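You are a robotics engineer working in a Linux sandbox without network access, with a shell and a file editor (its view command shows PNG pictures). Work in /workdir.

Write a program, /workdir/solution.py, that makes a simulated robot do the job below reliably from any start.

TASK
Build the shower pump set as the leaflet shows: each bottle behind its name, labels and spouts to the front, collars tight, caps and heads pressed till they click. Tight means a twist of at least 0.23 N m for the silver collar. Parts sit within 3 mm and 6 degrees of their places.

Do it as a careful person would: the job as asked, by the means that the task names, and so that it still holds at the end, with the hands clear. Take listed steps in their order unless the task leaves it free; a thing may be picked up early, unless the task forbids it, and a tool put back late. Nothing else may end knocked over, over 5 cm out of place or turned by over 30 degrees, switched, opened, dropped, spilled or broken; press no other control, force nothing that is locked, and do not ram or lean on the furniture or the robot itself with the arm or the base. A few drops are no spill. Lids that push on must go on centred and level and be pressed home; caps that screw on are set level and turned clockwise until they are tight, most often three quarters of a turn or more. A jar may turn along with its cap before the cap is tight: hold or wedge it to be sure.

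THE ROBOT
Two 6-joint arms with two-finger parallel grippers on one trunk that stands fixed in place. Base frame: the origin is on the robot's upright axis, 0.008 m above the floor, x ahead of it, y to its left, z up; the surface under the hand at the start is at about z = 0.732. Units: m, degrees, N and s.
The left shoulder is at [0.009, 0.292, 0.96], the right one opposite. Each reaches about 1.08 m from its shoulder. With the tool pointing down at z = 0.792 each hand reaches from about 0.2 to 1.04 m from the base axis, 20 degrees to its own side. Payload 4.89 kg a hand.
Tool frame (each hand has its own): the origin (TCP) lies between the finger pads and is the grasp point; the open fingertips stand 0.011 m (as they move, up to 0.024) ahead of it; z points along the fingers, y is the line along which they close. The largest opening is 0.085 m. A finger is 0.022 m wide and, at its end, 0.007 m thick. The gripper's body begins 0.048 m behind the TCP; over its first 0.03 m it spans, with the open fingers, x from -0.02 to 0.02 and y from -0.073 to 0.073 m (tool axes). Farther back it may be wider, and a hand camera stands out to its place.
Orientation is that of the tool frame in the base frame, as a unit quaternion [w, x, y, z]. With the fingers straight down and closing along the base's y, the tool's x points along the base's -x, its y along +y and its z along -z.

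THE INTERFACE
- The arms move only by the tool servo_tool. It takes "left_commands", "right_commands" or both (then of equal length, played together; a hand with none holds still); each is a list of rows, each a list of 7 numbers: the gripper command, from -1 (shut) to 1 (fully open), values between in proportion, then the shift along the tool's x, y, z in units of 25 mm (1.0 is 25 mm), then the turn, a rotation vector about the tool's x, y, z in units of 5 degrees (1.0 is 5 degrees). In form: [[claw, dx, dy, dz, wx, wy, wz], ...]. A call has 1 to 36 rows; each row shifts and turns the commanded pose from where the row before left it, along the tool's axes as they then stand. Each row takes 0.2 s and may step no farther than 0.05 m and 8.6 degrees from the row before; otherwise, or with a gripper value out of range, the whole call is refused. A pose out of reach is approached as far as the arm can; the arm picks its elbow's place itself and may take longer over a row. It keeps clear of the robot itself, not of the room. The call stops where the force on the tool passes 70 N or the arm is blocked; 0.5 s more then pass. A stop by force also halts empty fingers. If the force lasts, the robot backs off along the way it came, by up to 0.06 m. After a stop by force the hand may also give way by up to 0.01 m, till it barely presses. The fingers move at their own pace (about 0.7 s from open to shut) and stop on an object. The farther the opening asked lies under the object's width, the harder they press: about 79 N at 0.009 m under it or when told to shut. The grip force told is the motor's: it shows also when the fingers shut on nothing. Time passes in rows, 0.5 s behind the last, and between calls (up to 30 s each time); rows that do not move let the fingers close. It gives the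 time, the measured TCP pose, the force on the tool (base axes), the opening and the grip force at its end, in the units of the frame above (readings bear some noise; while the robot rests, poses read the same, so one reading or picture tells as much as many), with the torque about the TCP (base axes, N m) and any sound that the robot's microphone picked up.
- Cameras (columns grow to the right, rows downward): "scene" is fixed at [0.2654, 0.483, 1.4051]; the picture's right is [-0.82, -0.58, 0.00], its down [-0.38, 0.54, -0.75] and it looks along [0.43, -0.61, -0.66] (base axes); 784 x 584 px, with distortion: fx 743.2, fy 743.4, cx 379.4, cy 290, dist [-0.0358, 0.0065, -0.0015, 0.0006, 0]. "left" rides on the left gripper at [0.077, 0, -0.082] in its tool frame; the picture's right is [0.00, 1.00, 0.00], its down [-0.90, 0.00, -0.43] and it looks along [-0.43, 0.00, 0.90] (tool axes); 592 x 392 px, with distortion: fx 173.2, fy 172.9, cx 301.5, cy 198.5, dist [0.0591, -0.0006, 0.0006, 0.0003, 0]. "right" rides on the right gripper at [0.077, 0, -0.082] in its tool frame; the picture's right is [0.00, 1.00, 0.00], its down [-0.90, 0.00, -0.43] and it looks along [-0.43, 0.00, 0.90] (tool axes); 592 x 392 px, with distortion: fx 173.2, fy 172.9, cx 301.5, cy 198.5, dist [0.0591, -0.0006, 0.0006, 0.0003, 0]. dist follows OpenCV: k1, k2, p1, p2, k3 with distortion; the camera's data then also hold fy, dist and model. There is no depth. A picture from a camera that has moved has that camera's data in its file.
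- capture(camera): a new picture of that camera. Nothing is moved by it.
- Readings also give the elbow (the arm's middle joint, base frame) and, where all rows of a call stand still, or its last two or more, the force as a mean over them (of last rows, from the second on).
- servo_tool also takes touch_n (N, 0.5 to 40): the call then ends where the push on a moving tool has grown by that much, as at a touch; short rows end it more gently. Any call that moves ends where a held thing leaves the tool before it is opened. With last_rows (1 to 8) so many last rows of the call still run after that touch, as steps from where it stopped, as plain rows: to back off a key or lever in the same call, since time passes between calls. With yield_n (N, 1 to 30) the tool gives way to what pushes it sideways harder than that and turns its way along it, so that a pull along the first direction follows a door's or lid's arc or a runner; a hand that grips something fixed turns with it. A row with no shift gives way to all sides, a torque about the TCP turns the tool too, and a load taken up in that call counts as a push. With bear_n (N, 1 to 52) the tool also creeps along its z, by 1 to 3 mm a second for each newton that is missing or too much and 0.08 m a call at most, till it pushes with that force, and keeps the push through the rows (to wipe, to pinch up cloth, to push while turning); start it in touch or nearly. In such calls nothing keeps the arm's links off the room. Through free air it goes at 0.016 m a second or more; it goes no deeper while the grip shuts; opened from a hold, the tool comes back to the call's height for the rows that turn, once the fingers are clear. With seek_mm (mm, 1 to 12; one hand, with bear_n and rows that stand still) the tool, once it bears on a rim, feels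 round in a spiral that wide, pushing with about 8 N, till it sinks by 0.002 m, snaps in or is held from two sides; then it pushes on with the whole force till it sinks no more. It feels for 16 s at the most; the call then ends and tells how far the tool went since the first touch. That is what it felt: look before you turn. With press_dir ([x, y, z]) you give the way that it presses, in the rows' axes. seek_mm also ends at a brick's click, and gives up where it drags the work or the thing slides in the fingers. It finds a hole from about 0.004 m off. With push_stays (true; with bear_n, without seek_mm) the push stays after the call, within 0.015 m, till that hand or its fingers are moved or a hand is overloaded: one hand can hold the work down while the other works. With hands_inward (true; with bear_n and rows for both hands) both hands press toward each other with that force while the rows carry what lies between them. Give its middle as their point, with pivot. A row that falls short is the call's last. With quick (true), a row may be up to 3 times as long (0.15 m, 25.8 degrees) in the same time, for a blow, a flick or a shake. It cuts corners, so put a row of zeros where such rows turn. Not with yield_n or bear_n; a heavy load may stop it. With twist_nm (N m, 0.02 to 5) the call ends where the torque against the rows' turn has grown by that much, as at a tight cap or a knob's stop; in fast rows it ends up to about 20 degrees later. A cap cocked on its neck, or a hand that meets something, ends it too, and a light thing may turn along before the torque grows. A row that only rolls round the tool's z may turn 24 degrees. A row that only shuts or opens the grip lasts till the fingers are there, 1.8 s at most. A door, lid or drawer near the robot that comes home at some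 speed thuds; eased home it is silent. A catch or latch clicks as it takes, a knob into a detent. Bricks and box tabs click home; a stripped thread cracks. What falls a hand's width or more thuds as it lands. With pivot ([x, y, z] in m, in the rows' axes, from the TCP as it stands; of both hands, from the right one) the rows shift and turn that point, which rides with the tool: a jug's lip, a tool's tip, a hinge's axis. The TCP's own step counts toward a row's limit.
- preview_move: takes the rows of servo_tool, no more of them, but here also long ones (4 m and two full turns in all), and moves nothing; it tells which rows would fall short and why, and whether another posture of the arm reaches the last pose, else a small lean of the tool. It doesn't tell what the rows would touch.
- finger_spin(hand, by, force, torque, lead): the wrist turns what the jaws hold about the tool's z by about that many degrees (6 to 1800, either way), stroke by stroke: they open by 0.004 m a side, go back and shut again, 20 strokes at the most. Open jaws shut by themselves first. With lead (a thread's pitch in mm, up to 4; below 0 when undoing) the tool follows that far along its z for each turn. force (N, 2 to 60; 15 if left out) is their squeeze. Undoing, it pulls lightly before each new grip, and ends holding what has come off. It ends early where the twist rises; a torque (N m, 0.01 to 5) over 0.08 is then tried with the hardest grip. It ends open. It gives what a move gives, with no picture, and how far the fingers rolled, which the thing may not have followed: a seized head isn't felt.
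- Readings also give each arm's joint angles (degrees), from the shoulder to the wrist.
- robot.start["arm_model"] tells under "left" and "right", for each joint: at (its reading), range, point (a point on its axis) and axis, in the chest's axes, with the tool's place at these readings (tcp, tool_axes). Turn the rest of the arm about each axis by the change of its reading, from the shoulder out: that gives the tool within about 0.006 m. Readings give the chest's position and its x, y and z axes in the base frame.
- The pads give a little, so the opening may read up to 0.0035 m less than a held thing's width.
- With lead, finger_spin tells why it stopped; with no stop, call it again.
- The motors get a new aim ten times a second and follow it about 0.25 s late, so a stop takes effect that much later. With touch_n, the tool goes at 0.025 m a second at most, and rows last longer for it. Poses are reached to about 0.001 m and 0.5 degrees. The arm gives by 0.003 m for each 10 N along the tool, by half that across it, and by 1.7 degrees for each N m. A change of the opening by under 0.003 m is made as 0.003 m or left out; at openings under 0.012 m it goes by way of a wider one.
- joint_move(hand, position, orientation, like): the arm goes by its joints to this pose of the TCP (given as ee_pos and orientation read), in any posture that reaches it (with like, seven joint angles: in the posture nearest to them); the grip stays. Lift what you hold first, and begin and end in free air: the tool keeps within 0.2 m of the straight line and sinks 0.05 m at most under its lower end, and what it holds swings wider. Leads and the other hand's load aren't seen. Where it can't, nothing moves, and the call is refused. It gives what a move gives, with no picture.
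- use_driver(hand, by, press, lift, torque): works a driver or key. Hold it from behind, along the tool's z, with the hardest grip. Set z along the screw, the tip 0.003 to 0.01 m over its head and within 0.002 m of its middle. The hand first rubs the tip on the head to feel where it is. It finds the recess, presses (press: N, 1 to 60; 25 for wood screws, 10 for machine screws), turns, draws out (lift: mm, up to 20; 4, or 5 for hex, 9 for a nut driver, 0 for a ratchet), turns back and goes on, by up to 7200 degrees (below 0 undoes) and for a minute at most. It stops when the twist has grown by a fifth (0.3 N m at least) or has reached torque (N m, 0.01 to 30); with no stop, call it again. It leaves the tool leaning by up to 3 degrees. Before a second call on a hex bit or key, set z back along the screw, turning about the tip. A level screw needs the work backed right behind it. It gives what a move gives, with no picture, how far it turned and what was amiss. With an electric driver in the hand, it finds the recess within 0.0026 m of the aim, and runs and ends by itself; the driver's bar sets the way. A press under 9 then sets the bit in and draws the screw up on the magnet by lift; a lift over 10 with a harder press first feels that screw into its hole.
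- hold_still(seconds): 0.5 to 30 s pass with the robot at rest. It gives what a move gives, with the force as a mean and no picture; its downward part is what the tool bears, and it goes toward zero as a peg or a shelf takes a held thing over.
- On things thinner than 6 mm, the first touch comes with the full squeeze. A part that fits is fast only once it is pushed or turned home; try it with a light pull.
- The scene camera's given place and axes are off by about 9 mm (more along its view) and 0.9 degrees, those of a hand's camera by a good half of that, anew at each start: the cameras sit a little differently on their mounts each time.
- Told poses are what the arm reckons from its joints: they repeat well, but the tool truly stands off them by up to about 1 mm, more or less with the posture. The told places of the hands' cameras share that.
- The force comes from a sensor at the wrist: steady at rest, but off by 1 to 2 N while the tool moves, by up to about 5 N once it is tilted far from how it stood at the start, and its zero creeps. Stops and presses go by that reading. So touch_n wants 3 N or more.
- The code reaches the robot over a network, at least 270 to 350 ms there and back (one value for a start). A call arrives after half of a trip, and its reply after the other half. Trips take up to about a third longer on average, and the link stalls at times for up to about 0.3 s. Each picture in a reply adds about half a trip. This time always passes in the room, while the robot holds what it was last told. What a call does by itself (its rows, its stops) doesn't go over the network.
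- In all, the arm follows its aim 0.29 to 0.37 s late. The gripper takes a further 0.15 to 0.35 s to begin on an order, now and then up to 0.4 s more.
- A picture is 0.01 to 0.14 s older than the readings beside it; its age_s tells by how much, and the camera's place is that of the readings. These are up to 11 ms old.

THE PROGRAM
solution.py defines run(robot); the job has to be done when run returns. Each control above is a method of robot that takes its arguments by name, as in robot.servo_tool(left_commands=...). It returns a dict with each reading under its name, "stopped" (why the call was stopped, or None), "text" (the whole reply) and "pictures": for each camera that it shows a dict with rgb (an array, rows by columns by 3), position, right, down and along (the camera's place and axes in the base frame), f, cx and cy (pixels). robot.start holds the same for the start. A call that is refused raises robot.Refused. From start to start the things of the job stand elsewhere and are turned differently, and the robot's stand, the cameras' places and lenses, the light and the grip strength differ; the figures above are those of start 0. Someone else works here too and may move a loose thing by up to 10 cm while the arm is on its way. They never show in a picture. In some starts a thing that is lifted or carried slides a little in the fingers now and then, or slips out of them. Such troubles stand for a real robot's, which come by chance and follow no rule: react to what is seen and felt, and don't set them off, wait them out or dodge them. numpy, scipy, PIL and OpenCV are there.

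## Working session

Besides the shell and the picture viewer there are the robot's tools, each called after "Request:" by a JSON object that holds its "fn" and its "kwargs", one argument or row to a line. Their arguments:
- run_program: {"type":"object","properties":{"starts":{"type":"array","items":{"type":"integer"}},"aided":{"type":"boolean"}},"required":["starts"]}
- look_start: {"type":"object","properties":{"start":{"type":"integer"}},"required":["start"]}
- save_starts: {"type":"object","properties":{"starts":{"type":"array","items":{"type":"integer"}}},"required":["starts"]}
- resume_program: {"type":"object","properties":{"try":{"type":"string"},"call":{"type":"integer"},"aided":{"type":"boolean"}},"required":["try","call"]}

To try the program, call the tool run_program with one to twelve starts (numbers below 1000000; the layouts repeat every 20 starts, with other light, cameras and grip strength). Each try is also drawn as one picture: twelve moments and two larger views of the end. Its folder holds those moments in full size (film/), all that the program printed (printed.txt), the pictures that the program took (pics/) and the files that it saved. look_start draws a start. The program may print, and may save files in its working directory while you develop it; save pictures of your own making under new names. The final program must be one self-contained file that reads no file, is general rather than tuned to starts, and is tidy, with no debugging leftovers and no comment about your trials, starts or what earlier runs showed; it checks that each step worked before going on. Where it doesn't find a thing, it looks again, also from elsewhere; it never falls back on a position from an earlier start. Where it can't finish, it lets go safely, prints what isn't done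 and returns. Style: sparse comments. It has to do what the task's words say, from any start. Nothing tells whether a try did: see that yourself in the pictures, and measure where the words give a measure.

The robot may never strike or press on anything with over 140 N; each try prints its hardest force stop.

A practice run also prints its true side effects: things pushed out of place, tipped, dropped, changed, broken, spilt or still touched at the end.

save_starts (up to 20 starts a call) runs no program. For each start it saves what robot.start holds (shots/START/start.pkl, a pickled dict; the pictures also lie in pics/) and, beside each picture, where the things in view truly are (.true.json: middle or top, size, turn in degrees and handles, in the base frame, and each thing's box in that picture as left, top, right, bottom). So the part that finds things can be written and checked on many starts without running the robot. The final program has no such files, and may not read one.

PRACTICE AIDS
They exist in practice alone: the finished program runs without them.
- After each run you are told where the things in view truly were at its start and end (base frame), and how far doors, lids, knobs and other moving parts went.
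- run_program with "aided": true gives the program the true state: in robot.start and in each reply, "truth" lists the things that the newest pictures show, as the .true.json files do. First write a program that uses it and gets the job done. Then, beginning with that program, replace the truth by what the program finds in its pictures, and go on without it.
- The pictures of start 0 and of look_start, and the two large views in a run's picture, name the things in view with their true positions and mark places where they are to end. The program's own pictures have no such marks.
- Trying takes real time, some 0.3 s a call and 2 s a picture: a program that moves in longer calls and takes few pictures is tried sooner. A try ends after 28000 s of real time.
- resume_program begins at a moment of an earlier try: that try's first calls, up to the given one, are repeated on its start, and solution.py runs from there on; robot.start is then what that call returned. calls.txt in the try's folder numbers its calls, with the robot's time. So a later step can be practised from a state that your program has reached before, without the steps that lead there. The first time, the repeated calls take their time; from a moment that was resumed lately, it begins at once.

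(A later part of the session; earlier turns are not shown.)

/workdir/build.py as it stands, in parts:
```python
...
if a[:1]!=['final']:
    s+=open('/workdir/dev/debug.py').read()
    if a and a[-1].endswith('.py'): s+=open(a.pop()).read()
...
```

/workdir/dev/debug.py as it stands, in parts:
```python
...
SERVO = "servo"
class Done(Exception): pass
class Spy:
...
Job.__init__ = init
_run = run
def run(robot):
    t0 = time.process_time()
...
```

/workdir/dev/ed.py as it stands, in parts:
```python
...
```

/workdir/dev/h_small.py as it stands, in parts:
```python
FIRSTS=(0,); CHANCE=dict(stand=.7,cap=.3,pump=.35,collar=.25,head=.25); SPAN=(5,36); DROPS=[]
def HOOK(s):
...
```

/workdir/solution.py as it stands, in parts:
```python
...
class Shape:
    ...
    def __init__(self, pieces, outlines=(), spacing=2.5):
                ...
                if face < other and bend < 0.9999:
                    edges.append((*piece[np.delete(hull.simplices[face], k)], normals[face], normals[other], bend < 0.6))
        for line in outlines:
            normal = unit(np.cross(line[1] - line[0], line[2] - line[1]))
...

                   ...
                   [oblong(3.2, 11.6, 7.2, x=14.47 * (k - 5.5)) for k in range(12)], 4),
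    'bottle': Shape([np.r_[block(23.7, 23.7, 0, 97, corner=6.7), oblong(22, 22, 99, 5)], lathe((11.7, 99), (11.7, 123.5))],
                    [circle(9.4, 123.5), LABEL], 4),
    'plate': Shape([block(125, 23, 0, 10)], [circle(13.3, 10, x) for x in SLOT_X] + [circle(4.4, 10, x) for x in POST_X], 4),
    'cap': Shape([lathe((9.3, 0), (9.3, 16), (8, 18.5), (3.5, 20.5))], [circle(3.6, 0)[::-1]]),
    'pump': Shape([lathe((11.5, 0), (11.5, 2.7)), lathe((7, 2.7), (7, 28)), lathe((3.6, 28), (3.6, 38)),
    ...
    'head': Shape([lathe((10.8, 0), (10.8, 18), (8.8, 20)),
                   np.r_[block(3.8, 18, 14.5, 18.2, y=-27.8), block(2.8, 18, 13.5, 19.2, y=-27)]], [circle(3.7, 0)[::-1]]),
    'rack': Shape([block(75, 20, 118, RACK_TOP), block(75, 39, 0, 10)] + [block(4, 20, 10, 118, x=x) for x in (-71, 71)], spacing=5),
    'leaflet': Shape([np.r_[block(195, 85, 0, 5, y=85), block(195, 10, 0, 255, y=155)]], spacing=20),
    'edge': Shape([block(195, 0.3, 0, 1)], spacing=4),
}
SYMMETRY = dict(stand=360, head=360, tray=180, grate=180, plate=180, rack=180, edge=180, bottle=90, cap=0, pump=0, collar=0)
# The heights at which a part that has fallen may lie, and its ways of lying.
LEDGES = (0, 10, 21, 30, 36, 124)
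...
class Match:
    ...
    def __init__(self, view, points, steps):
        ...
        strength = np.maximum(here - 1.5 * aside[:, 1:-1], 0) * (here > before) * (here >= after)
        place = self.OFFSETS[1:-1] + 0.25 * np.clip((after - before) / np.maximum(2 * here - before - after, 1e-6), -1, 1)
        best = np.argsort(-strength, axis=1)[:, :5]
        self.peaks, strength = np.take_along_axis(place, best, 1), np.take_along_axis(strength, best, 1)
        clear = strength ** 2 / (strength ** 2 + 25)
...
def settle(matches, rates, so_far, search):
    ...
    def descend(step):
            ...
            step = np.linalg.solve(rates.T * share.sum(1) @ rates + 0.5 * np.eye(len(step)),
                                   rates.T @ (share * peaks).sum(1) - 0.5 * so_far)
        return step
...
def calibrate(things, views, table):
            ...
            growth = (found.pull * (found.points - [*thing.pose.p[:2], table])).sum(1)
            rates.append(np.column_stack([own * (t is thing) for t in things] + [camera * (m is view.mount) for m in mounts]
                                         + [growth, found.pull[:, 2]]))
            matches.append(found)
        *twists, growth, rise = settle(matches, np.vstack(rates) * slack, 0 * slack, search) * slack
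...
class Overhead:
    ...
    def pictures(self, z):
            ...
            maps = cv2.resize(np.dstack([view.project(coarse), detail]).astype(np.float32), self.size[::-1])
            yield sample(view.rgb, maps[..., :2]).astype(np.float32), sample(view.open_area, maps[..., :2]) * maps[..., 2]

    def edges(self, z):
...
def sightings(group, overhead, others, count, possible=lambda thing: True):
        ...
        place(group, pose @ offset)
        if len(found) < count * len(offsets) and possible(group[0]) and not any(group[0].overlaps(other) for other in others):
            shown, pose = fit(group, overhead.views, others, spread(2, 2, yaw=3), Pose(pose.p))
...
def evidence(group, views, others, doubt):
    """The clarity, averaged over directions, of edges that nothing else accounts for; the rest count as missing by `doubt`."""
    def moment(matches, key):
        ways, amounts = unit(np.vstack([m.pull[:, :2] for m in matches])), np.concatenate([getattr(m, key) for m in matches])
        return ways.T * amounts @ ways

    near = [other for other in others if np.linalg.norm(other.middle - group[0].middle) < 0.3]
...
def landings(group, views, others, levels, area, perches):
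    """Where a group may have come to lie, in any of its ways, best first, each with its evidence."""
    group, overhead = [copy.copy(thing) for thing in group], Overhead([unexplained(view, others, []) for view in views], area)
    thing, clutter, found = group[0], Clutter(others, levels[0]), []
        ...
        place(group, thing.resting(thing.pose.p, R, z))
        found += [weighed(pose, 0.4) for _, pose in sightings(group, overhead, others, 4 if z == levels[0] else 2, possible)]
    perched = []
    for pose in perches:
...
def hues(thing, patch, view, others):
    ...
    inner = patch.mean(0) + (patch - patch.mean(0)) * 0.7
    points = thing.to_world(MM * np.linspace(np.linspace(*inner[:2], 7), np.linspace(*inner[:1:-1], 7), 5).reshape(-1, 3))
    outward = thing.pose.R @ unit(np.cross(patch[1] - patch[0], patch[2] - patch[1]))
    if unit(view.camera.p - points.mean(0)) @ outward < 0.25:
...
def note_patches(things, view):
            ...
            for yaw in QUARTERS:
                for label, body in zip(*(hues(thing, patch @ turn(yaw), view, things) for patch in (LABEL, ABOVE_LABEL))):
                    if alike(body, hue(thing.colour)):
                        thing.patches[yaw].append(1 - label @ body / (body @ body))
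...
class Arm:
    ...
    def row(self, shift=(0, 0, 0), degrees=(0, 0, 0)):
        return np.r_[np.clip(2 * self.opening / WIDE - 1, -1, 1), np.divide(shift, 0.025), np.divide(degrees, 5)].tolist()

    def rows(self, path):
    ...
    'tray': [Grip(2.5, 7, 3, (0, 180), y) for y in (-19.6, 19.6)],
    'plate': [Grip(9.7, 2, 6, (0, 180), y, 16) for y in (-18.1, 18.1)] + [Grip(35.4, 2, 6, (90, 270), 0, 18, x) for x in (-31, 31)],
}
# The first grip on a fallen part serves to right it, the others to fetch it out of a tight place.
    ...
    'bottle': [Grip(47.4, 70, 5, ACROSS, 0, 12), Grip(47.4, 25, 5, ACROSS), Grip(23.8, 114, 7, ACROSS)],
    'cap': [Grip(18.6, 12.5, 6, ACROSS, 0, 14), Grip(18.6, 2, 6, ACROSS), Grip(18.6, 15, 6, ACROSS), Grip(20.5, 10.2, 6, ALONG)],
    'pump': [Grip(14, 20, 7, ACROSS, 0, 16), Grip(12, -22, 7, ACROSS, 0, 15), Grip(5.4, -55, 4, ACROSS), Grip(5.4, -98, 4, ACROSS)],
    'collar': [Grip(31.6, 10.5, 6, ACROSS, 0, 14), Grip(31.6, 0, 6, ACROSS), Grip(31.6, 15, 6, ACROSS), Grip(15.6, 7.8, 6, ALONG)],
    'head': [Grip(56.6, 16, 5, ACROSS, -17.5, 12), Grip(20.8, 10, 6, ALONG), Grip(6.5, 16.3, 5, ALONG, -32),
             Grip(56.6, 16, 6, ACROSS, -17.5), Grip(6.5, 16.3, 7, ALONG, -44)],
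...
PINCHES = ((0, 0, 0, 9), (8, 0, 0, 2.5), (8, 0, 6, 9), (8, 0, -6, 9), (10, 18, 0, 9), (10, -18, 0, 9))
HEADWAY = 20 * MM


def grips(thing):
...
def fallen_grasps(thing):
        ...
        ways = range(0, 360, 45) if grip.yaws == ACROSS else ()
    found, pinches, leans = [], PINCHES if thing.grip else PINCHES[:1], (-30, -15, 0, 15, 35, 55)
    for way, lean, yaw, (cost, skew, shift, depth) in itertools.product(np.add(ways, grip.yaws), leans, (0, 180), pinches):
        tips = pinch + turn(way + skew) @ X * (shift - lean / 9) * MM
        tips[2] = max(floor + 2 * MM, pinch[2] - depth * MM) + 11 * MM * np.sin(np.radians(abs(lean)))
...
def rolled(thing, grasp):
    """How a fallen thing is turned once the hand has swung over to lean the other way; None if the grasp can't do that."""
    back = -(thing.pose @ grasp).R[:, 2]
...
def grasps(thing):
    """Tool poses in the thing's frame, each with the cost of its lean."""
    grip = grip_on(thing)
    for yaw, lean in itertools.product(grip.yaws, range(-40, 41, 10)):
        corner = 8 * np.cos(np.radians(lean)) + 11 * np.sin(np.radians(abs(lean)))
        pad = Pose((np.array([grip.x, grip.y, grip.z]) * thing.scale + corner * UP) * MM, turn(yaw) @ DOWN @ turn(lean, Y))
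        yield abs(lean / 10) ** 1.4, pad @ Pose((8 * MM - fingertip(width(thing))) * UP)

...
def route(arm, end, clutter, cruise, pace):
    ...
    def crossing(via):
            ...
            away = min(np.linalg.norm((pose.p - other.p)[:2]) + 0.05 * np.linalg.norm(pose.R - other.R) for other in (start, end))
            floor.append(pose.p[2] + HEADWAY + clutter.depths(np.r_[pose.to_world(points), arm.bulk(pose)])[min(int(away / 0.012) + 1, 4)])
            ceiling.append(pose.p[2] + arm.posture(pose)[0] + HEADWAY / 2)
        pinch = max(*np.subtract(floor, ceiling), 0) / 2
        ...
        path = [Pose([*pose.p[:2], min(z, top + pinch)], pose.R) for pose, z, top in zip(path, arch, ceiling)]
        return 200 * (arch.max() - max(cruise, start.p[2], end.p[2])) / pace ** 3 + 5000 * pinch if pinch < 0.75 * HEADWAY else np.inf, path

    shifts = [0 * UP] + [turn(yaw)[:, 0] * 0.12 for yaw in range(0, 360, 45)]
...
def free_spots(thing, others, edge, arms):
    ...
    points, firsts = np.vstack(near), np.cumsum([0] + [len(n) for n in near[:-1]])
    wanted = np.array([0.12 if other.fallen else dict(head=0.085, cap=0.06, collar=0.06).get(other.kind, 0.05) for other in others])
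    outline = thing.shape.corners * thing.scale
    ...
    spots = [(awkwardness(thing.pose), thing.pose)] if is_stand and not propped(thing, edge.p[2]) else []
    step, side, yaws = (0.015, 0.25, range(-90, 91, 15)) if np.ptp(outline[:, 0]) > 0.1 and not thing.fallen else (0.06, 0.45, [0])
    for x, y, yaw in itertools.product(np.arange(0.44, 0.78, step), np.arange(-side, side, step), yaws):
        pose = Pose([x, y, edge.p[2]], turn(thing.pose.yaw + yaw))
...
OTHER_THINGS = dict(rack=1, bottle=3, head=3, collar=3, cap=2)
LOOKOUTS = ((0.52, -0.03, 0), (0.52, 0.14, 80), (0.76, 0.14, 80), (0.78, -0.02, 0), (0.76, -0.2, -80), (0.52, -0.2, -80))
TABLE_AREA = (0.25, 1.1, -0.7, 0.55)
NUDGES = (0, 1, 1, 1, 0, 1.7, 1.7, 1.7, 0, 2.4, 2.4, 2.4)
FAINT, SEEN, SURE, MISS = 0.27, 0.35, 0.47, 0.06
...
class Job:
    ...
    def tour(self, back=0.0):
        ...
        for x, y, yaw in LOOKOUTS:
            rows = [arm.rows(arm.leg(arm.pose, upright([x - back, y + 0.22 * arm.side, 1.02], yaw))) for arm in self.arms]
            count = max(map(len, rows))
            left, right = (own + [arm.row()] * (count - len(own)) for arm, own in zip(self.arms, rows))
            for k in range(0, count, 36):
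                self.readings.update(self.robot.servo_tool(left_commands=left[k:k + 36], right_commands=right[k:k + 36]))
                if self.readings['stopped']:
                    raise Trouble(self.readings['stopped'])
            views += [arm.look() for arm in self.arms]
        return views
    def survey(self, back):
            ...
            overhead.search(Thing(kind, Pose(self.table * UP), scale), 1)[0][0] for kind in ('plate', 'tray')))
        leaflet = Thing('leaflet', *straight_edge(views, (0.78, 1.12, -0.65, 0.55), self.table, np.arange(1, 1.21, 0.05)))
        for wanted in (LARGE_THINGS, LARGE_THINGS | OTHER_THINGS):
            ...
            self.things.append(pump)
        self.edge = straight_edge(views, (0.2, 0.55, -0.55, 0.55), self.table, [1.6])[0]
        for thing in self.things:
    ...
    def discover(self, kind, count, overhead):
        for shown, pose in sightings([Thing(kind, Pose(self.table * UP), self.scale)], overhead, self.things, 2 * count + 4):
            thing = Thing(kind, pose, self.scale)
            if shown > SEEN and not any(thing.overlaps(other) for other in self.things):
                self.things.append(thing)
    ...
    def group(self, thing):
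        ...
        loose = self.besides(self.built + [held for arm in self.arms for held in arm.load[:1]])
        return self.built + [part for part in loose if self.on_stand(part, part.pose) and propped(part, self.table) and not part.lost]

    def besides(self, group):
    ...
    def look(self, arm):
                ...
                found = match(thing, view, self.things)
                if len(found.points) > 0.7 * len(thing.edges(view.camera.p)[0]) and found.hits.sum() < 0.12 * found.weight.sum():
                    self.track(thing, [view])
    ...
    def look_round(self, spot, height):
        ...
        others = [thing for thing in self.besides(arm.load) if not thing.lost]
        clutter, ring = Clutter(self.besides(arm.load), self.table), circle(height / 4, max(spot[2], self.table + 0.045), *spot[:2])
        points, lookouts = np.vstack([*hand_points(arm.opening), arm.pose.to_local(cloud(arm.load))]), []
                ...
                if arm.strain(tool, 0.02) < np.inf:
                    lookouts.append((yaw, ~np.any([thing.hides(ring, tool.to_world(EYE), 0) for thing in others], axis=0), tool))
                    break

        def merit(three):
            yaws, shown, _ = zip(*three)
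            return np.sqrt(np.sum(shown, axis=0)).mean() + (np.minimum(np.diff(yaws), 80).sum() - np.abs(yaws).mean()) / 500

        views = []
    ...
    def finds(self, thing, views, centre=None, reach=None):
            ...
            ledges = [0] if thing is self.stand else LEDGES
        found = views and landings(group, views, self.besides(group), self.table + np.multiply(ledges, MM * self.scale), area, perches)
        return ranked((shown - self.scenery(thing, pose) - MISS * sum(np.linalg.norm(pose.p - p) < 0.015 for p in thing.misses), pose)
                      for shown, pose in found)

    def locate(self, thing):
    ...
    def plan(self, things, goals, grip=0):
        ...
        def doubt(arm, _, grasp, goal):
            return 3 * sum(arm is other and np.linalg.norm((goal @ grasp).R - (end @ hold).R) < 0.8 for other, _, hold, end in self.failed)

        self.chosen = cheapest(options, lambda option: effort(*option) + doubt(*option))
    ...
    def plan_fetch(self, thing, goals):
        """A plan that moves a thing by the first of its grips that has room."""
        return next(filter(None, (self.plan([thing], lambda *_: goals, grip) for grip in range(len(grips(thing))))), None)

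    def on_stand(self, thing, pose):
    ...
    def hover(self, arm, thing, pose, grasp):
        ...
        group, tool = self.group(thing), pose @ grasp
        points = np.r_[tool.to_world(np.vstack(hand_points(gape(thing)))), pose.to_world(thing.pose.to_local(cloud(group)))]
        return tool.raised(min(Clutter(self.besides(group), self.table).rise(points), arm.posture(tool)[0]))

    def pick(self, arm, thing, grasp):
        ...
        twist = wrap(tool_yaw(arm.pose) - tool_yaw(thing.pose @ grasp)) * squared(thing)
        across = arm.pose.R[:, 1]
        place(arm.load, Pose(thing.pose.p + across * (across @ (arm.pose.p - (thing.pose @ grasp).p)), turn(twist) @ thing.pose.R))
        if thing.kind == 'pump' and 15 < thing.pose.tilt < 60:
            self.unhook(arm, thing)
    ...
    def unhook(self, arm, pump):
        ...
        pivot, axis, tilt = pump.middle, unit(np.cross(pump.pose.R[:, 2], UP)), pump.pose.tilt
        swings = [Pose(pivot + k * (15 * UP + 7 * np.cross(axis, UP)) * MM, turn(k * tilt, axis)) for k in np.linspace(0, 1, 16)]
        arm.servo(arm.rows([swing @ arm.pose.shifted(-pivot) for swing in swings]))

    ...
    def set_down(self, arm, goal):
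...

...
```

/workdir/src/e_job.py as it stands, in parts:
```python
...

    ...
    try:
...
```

```bash
cd /workdir && python - <<'E'
import sys
sys.path.insert(0,'dev')
from ed import *
sub('a',"""                    edges.append((*piece[np.delete(hull.simplices[face], k)], normals[face], normals[other], bend < 0.6))
""","""                    ends = piece[np.delete(hull.simplices[face], k)]
                    edges.append((*ends, normals[face], normals[other], bend < 0.6))
""")
sub('a',"""oblong(22, 22, 99, 5)], lathe((11.7, 99), (11.7, 123.5))],
                    [circle""","""oblong(22, 22, 99, 5)],
                     lathe((11.7, 99), (11.7, 123.5))], [circle""")
sub('a',"Shape([block(125, 23, 0, 10)], [","Shape([block(125, 23, 0, 10)],\n                   [")
sub('a',"y=-27)]], [circle","y=-27)]],\n                  [circle")
sub('a',"block(75, 39, 0, 10)] + [","block(75, 39, 0, 10)]\n                  + [")
sub('a',"edge=180, bottle=90,","edge=180,\n                bottle=90,")
sub('b',"""        place = self.OFFSETS[1:-1] + 0.25 * np.clip((after - before) / np.maximum(2 * here - before - after, 1e-6), -1, 1)
""","""        skew = (after - before) / np.maximum(2 * here - before - after, 1e-6)
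        offsets = self.OFFSETS[1:-1] + 0.25 * np.clip(skew, -1, 1)
""")
sub('b',"take_along_axis(place,","take_along_axis(offsets,")
sub('b',"                                   rates.T @ (share","                         rates.T @ (share")
sub('b',"""for t in things] + [camera * (m is view.mount) for m in mounts]
""","""for t in things]
                                         + [camera * (m is view.mount) for m in mounts]
""")
sub('b',"""            yield sample(view.rgb, maps[..., :2]).astype(np.float32), sample(view.open_area, maps[..., :2]) * maps[..., 2]
""","""            pixels, detail = maps[..., :2], maps[..., 2]
            yield sample(view.rgb, pixels).astype(np.float32), sample(view.open_area, pixels) * detail
""")
sub('b',"not any(group[0].overlaps(other) for other in others)","not any(map(group[0].overlaps, others))")
sub('b','''"""The clarity, averaged over directions, of edges that nothing else accounts for; the rest count as missing by `doubt`."""''',
 '''"""The clarity, over all directions, of edges that nothing else explains; the rest count as missing by `doubt`."""''')
sub('b',"""        ways, amounts = unit(np.vstack([m.pull[:, :2] for m in matches])), np.concatenate([getattr(m, key) for m in matches])
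        return ways.T * amounts @ ways
""","""        ways = unit(np.vstack([m.pull[:, :2] for m in matches]))
        return ways.T * np.concatenate([getattr(m, key) for m in matches]) @ ways
""")
sub('b',"""    group, overhead = [copy.copy(thing) for thing in group], Overhead(""","""    group = [copy.copy(thing) for thing in group]
    overhead = Overhead(""")
sub('b',"""        found += [weighed(pose, 0.4) for _, pose in sightings(group, overhead, others, 4 if z == levels[0] else 2, possible)]
""","""        count = 4 if z == levels[0] else 2
        found += [weighed(pose, 0.4) for _, pose in sightings(group, overhead, others, count, possible)]
""")
sub('b',"""    points = thing.to_world(MM * np.linspace(np.linspace(*inner[:2], 7), np.linspace(*inner[:1:-1], 7), 5).reshape(-1, 3))
""","""    grid = np.linspace(np.linspace(*inner[:2], 7), np.linspace(*inner[:1:-1], 7), 5)
    points = thing.to_world(grid.reshape(-1, 3) * MM)
""")
sub('b',"""                for label, body in zip(*(hues(thing, patch @ turn(yaw), view, things) for patch in (LABEL, ABOVE_LABEL))):
""","""                seen = [hues(thing, patch @ turn(yaw), view, things) for patch in (LABEL, ABOVE_LABEL)]
                for label, body in zip(*seen):
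""")
sub('c',"""        return np.r_[np.clip(2 * self.opening / WIDE - 1, -1, 1), np.divide(shift, 0.025), np.divide(degrees, 5)].tolist()
""","""        claw = np.clip(2 * self.opening / WIDE - 1, -1, 1)
        return np.r_[claw, np.divide(shift, 0.025), np.divide(degrees, 5)].tolist()
""")
sub('d',"for y in (-18.1, 18.1)] + [","for y in (-18.1, 18.1)]\n             + [")
sub('d',"Grip(18.6, 15, 6, ACROSS), ","Grip(18.6, 15, 6, ACROSS),\n            ")
sub('d',"Grip(5.4, -55, 4, ACROSS), ","Grip(5.4, -55, 4, ACROSS),\n             ")
sub('d',"Grip(31.6, 15, 6, ACROSS), ","Grip(31.6, 15, 6, ACROSS),\n               ")
sub('d',"""    found, pinches, leans = [], PINCHES if thing.grip else PINCHES[:1], (-30, -15, 0, 15, 35, 55)
    for way, lean, yaw, (cost, skew, shift, depth) in itertools.product(np.add(ways, grip.yaws), leans, (0, 180), pinches):
""","""    found, ways, pinches = [], np.add(ways, grip.yaws), PINCHES if thing.grip else PINCHES[:1]
    for way, lean, yaw, (cost, skew, shift, depth) in itertools.product(ways, LEANS, (0, 180), pinches):
""")
sub('d',"HEADWAY = 20","LEANS = (-30, -15, 0, 15, 35, 55)\nHEADWAY = 20")
sub('d',"once the hand has swung over to lean the other way; None if the grasp can't do that.","once the hand has swung over to lean the other way; None if it can't.")
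sub('d',"""        pad = Pose((np.array([grip.x, grip.y, grip.z]) * thing.scale + corner * UP) * MM, turn(yaw) @ DOWN @ turn(lean, Y))
""","""        pad = Pose((lowest + corner * UP) * MM, turn(yaw) @ DOWN @ turn(lean, Y))
""")
sub('d',"""    grip = grip_on(thing)
    for yaw, lean in""","""    grip = grip_on(thing)
    lowest = np.array([grip.x, grip.y, grip.z]) * thing.scale
    for yaw, lean in""")
sub('d',"""            floor.append(pose.p[2] + HEADWAY + clutter.depths(np.r_[pose.to_world(points), arm.bulk(pose)])[min(int(away / 0.012) + 1, 4)])
""","""            depths = clutter.depths(np.r_[pose.to_world(points), arm.bulk(pose)])
            floor.append(pose.p[2] + HEADWAY + depths[min(int(away / 0.012) + 1, 4)])
""")
sub('d',"""        return 200 * (arch.max() - max(cruise, start.p[2], end.p[2])) / pace ** 3 + 5000 * pinch if pinch < 0.75 * HEADWAY else np.inf, path
""","""        climb = arch.max() - max(cruise, start.p[2], end.p[2])
        return 200 * climb / pace ** 3 + 5000 * pinch if pinch < 0.75 * HEADWAY else np.inf, path
""")
sub('d',"dict(head=0.085, cap=0.06, collar=0.06).get(","ELBOW_ROOM.get(")
sub('d',"HEADWAY = 20 * MM\n","HEADWAY = 20 * MM\nELBOW_ROOM = dict(head=0.085, cap=0.06, collar=0.06)\n")
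sub('d',"""    step, side, yaws = (0.015, 0.25, range(-90, 91, 15)) if np.ptp(outline[:, 0]) > 0.1 and not thing.fallen else (0.06, 0.45, [0])
""","""    long = np.ptp(outline[:, 0]) > 0.1 and not thing.fallen
    step, side, yaws = (0.015, 0.25, range(-90, 91, 15)) if long else (0.06, 0.45, [0])
""")
sub('e',"(0.76, 0.14, 80), (0.78","(0.76, 0.14, 80),\n            (0.78")
sub('e',"TABLE_AREA = (0.25, 1.1, -0.7, 0.55)\n","TABLE_AREA, NEAR_AREA, FAR_AREA = (0.25, 1.1, -0.7, 0.55), (0.2, 0.55, -0.55, 0.55), (0.78, 1.12, -0.65, 0.55)\n")
sub('e',"straight_edge(views, (0.78, 1.12, -0.65, 0.55),","straight_edge(views, FAR_AREA,")
sub('e',"straight_edge(views, (0.2, 0.55, -0.55, 0.55),","straight_edge(views, NEAR_AREA,")
sub('e',"""            rows = [arm.rows(arm.leg(arm.pose, upright([x - back, y + 0.22 * arm.side, 1.02], yaw))) for arm in self.arms]
""","""            ends = [upright([x - back, y + 0.22 * arm.side, 1.02], yaw) for arm in self.arms]
            rows = [arm.rows(arm.leg(arm.pose, end)) for arm, end in zip(self.arms, ends)]
""")
sub('e',"""                self.readings.update(self.robot.servo_tool(left_commands=left[k:k + 36], right_commands=right[k:k + 36]))
                if self.readings['stopped']:
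                    raise Trouble(self.readings['stopped'])
""","""                reply = self.robot.servo_tool(left_commands=left[k:k + 36], right_commands=right[k:k + 36])
                self.readings.update(reply)
                if reply['stopped']:
                    raise Trouble(reply['stopped'])
""")
sub('e',"""        for shown, pose in sightings([Thing(kind, Pose(self.table * UP), self.scale)], overhead, self.things, 2 * count + 4):
""","""        sought = Thing(kind, Pose(self.table * UP), self.scale)
        for shown, pose in sightings([sought], overhead, self.things, 2 * count + 4):
""")
sub('e',"not any(thing.overlaps(other) for other in self.things)","not any(map(thing.overlaps, self.things))")
sub('e',"[part for part in loose if self.on_stand(","[part for part in loose\n                             if self.on_stand(")
sub('e',"""                if len(found.points) > 0.7 * len(thing.edges(view.camera.p)[0]) and found.hits.sum()""","""                in_sight = len(found.points) > 0.7 * len(thing.edges(view.camera.p)[0])
                if in_sight and found.hits.sum()""")
sub('e',"""        clutter, ring = Clutter(self.besides(arm.load), self.table), circle(""","""        clutter = Clutter(self.besides(arm.load), self.table)
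        ring = circle(""")
sub('e',"""                    lookouts.append((yaw, ~np.any([thing.hides(ring, tool.to_world(EYE), 0) for thing in others], axis=0), tool))
""","""                    hidden = np.any([thing.hides(ring, tool.to_world(EYE), 0) for thing in others], axis=0)
                    lookouts.append((yaw, ~hidden, tool))
""")
sub('e',"""            return np.sqrt(np.sum(shown, axis=0)).mean() + (np.minimum(np.diff(yaws), 80).sum() - np.abs(yaws).mean()) / 500
""","""            variety = np.minimum(np.diff(yaws), 80).sum() - np.abs(yaws).mean()
            return np.sqrt(np.sum(shown, axis=0)).mean() + variety / 500
""")
sub('e',"""        found = views and landings(group, views, self.besides(group), self.table + np.multiply(ledges, MM * self.scale), area, perches)
        return ranked((shown - self.scenery(thing, pose) - MISS * sum(norm(pose.p - p) < 0.015 for p in thing.misses), pose)
                      for shown, pose in found)
""","""        levels, found = self.table + np.multiply(ledges, MM * self.scale), []
        for shown, pose in views and landings(group, views, self.besides(group), levels, area, perches):
            misses = sum(norm(pose.p - p) < 0.015 for p in thing.misses)
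            found.append((shown - self.scenery(thing, pose) - MISS * misses, pose))
        return ranked(found)
""")
sub('e',"(end @ hold).R) < 0.8 for other,","(end @ hold).R) < 0.8\n                           for other,")
sub('e',"""        return next(filter(None, (self.plan([thing], lambda *_: goals, grip) for grip in range(len(grips(thing))))), None)
""","""        plans = (self.plan([thing], lambda *_: goals, grip) for grip in range(len(grips(thing))))
        return next(filter(None, plans), None)
""")
sub('e',"""        points = np.r_[tool.to_world(np.vstack(hand_points(gape(thing)))), pose.to_world(thing.pose.to_local(cloud(group)))]
""","""        points = np.r_[tool.to_world(np.vstack(hand_points(gape(thing)))),
                       pose.to_world(thing.pose.to_local(cloud(group)))]
""")
sub('e',"""        across = arm.pose.R[:, 1]
        place(arm.load, Pose(thing.pose.p + across * (across @ (arm.pose.p - (thing.pose @ grasp).p)), turn(twist) @ thing.pose.R))
""","""        centring = -arm.pose.to_local((thing.pose @ grasp).p)[1] * arm.pose.R[:, 1]
        place(arm.load, Pose(thing.pose.p + centring, turn(twist) @ thing.pose.R))
""")
sub('e',"""        swings = [Pose(pivot + k * (15 * UP + 7 * np.cross(axis, UP)) * MM, turn(k * tilt, axis)) for k in np.linspace(0, 1, 16)]
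""","""        lift = (15 * UP + 7 * np.cross(axis, UP)) * MM
        swings = [Pose(pivot + k * lift, turn(k * tilt, axis)) for k in np.linspace(0, 1, 16)]
""")
sub('e',"any(Thing(thing.kind, goal, self.scale).overlaps(other) for other in self.besides(arm.load))","any(map(Thing(thing.kind, goal, self.scale).overlaps, self.besides(arm.load)))")
sub('e',"norm(((self.stand.pose @ seat @ grasp).p - arm.pose.p)[:2])","apart((self.stand.pose @ seat @ grasp).p, arm.pose.p)")
sub('e',"""        square = upright(collar.to_world(GRIPS['collar'].z * MM * UP), tool_yaw(arm.pose)).raised(fingertip(width(collar)))
""","""        tips = collar.to_world(GRIPS['collar'].z * MM * UP)
        square = upright(tips, tool_yaw(arm.pose)).raised(fingertip(width(collar)))
""")
sub('e',"""            self.readings.update(self.robot.finger_spin(hand=arm.name, by=-min(turned + 90, 1500), force=40, lead=-3, torque=1))
""","""            undo = -min(turned + 90, 1500)
            self.readings.update(self.robot.finger_spin(hand=arm.name, by=undo, force=40, lead=-3, torque=1))
""")
sub('e',"Bears down harder and harder until the part clicks or the hand has gone too far; returns whether it clicked.","Bears down ever harder until the part clicks or the hand has gone too far; returns whether it clicked.")
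sub('e',"""        shown, part.pose = ranked(fit([Thing(part.kind, guess, self.scale)], [view], self.besides([part]), slack) for guess in guesses)[0]
""","""        twins = [Thing(part.kind, guess, self.scale) for guess in guesses]
        shown, part.pose = ranked(fit([twin], [view], self.besides([part]), slack) for twin in twins)[0]
""")
sub('e',"""        bottles = sorted((thing for thing in self.things if thing.kind == kind), key=lambda bottle: -warmth(bottle.colour))
""","""        bottles = [thing for thing in self.things if thing.kind == kind]
        bottles.sort(key=lambda bottle: -warmth(bottle.colour))
""")
sub('e',"""        while self.built[-1].kind in ('tray', 'grate') and fit(self.built[-1:], views, self.things, spread(0.7, 0.7, 0.3))[0] < SURE:
            self.built[-1].lost = True
            self.steps.insert(0, (self.built.pop().kind, 0))
""","""        for part in self.built[::-1]:
            if part.kind not in ('tray', 'grate') or fit([part], views, self.things, spread(0.7, 0.7, 0.3))[0] >= SURE:
                break
            part.lost = True
            self.built.remove(part)
            self.steps.insert(0, (part.kind, 0))
""")
E
grep -n '.\{121,\}' src/*.py | grep -v ' log(' | cut -c5-; python build.py final; python -m pyflakes solution.py 2>&1 | head; OMP_NUM_THREADS=1 python dev/dry.py 20 23 33 34 > /tmp/dry_after.txt 2>&1; diff <(sed 's/cpu.*//' /tmp/dry_before.txt | sort) <(sed 's/cpu.*//' /tmp/dry_after.txt | sort) && echo same; wc -l solution.py
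```

```text
python3.13: No module named pyflakes
same
1826 solution.py
```

```bash
cd /workdir && python - <<'E'
import sys
sys.path.insert(0,'dev')
from ed import *
method('e','run','''
def run(robot):
    job = Job(robot)
    try:
        job.work()
    except Exception as trouble:
        print(f'Stopped: {trouble}.')
    if job.steps:
        print('Not fitted:', ', '.join(f'{kind} {slot + 1}' for kind, slot in job.steps))
    for step, arm in itertools.product((job.put_back, job.let_go, job.park), job.arms):
        with contextlib.suppress(Trouble, robot.Refused):
            step(arm)
''','')
sub('dev/debug.py',"class Done(Exception): pass","class Done(BaseException): pass")
sub('dev/debug.py',"_run = run\n","""_work = Job.work
def work(s):
    try: _work(s)
    except Trouble: raise
    except Exception: log(traceback.format_exc()); print('CRASH'); raise
Job.work = work
_run = run
""")
sub('dev/h_small.py',"CHANCE=dict(stand=.7,cap=.3,pump=.35,collar=.25,head=.25)","CHANCE=dict(stand=.1,tray=.2,grate=.2,bottle=.08,plate=.2,cap=.3,pump=.3,collar=.3,head=.45)")
E
tail -14 src/e_job.py; python build.py dev/h_small.py && rm -rf /tmp/src_042 && cp -r src /tmp/src_042
```

```text
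            self.persist(lambda _: self.straighten(head))


def run(robot):
    job = Job(robot)
    try:
        job.work()
    except Exception as trouble:
        print(f'Stopped: {trouble}.')
    if job.steps:
        print('Not fitted:', ', '.join(f'{kind} {slot + 1}' for kind, slot in job.steps))
    for step, arm in itertools.product((job.put_back, job.let_go, job.park), job.arms):
        with contextlib.suppress(Trouble, robot.Refused):
            step(arm)
```

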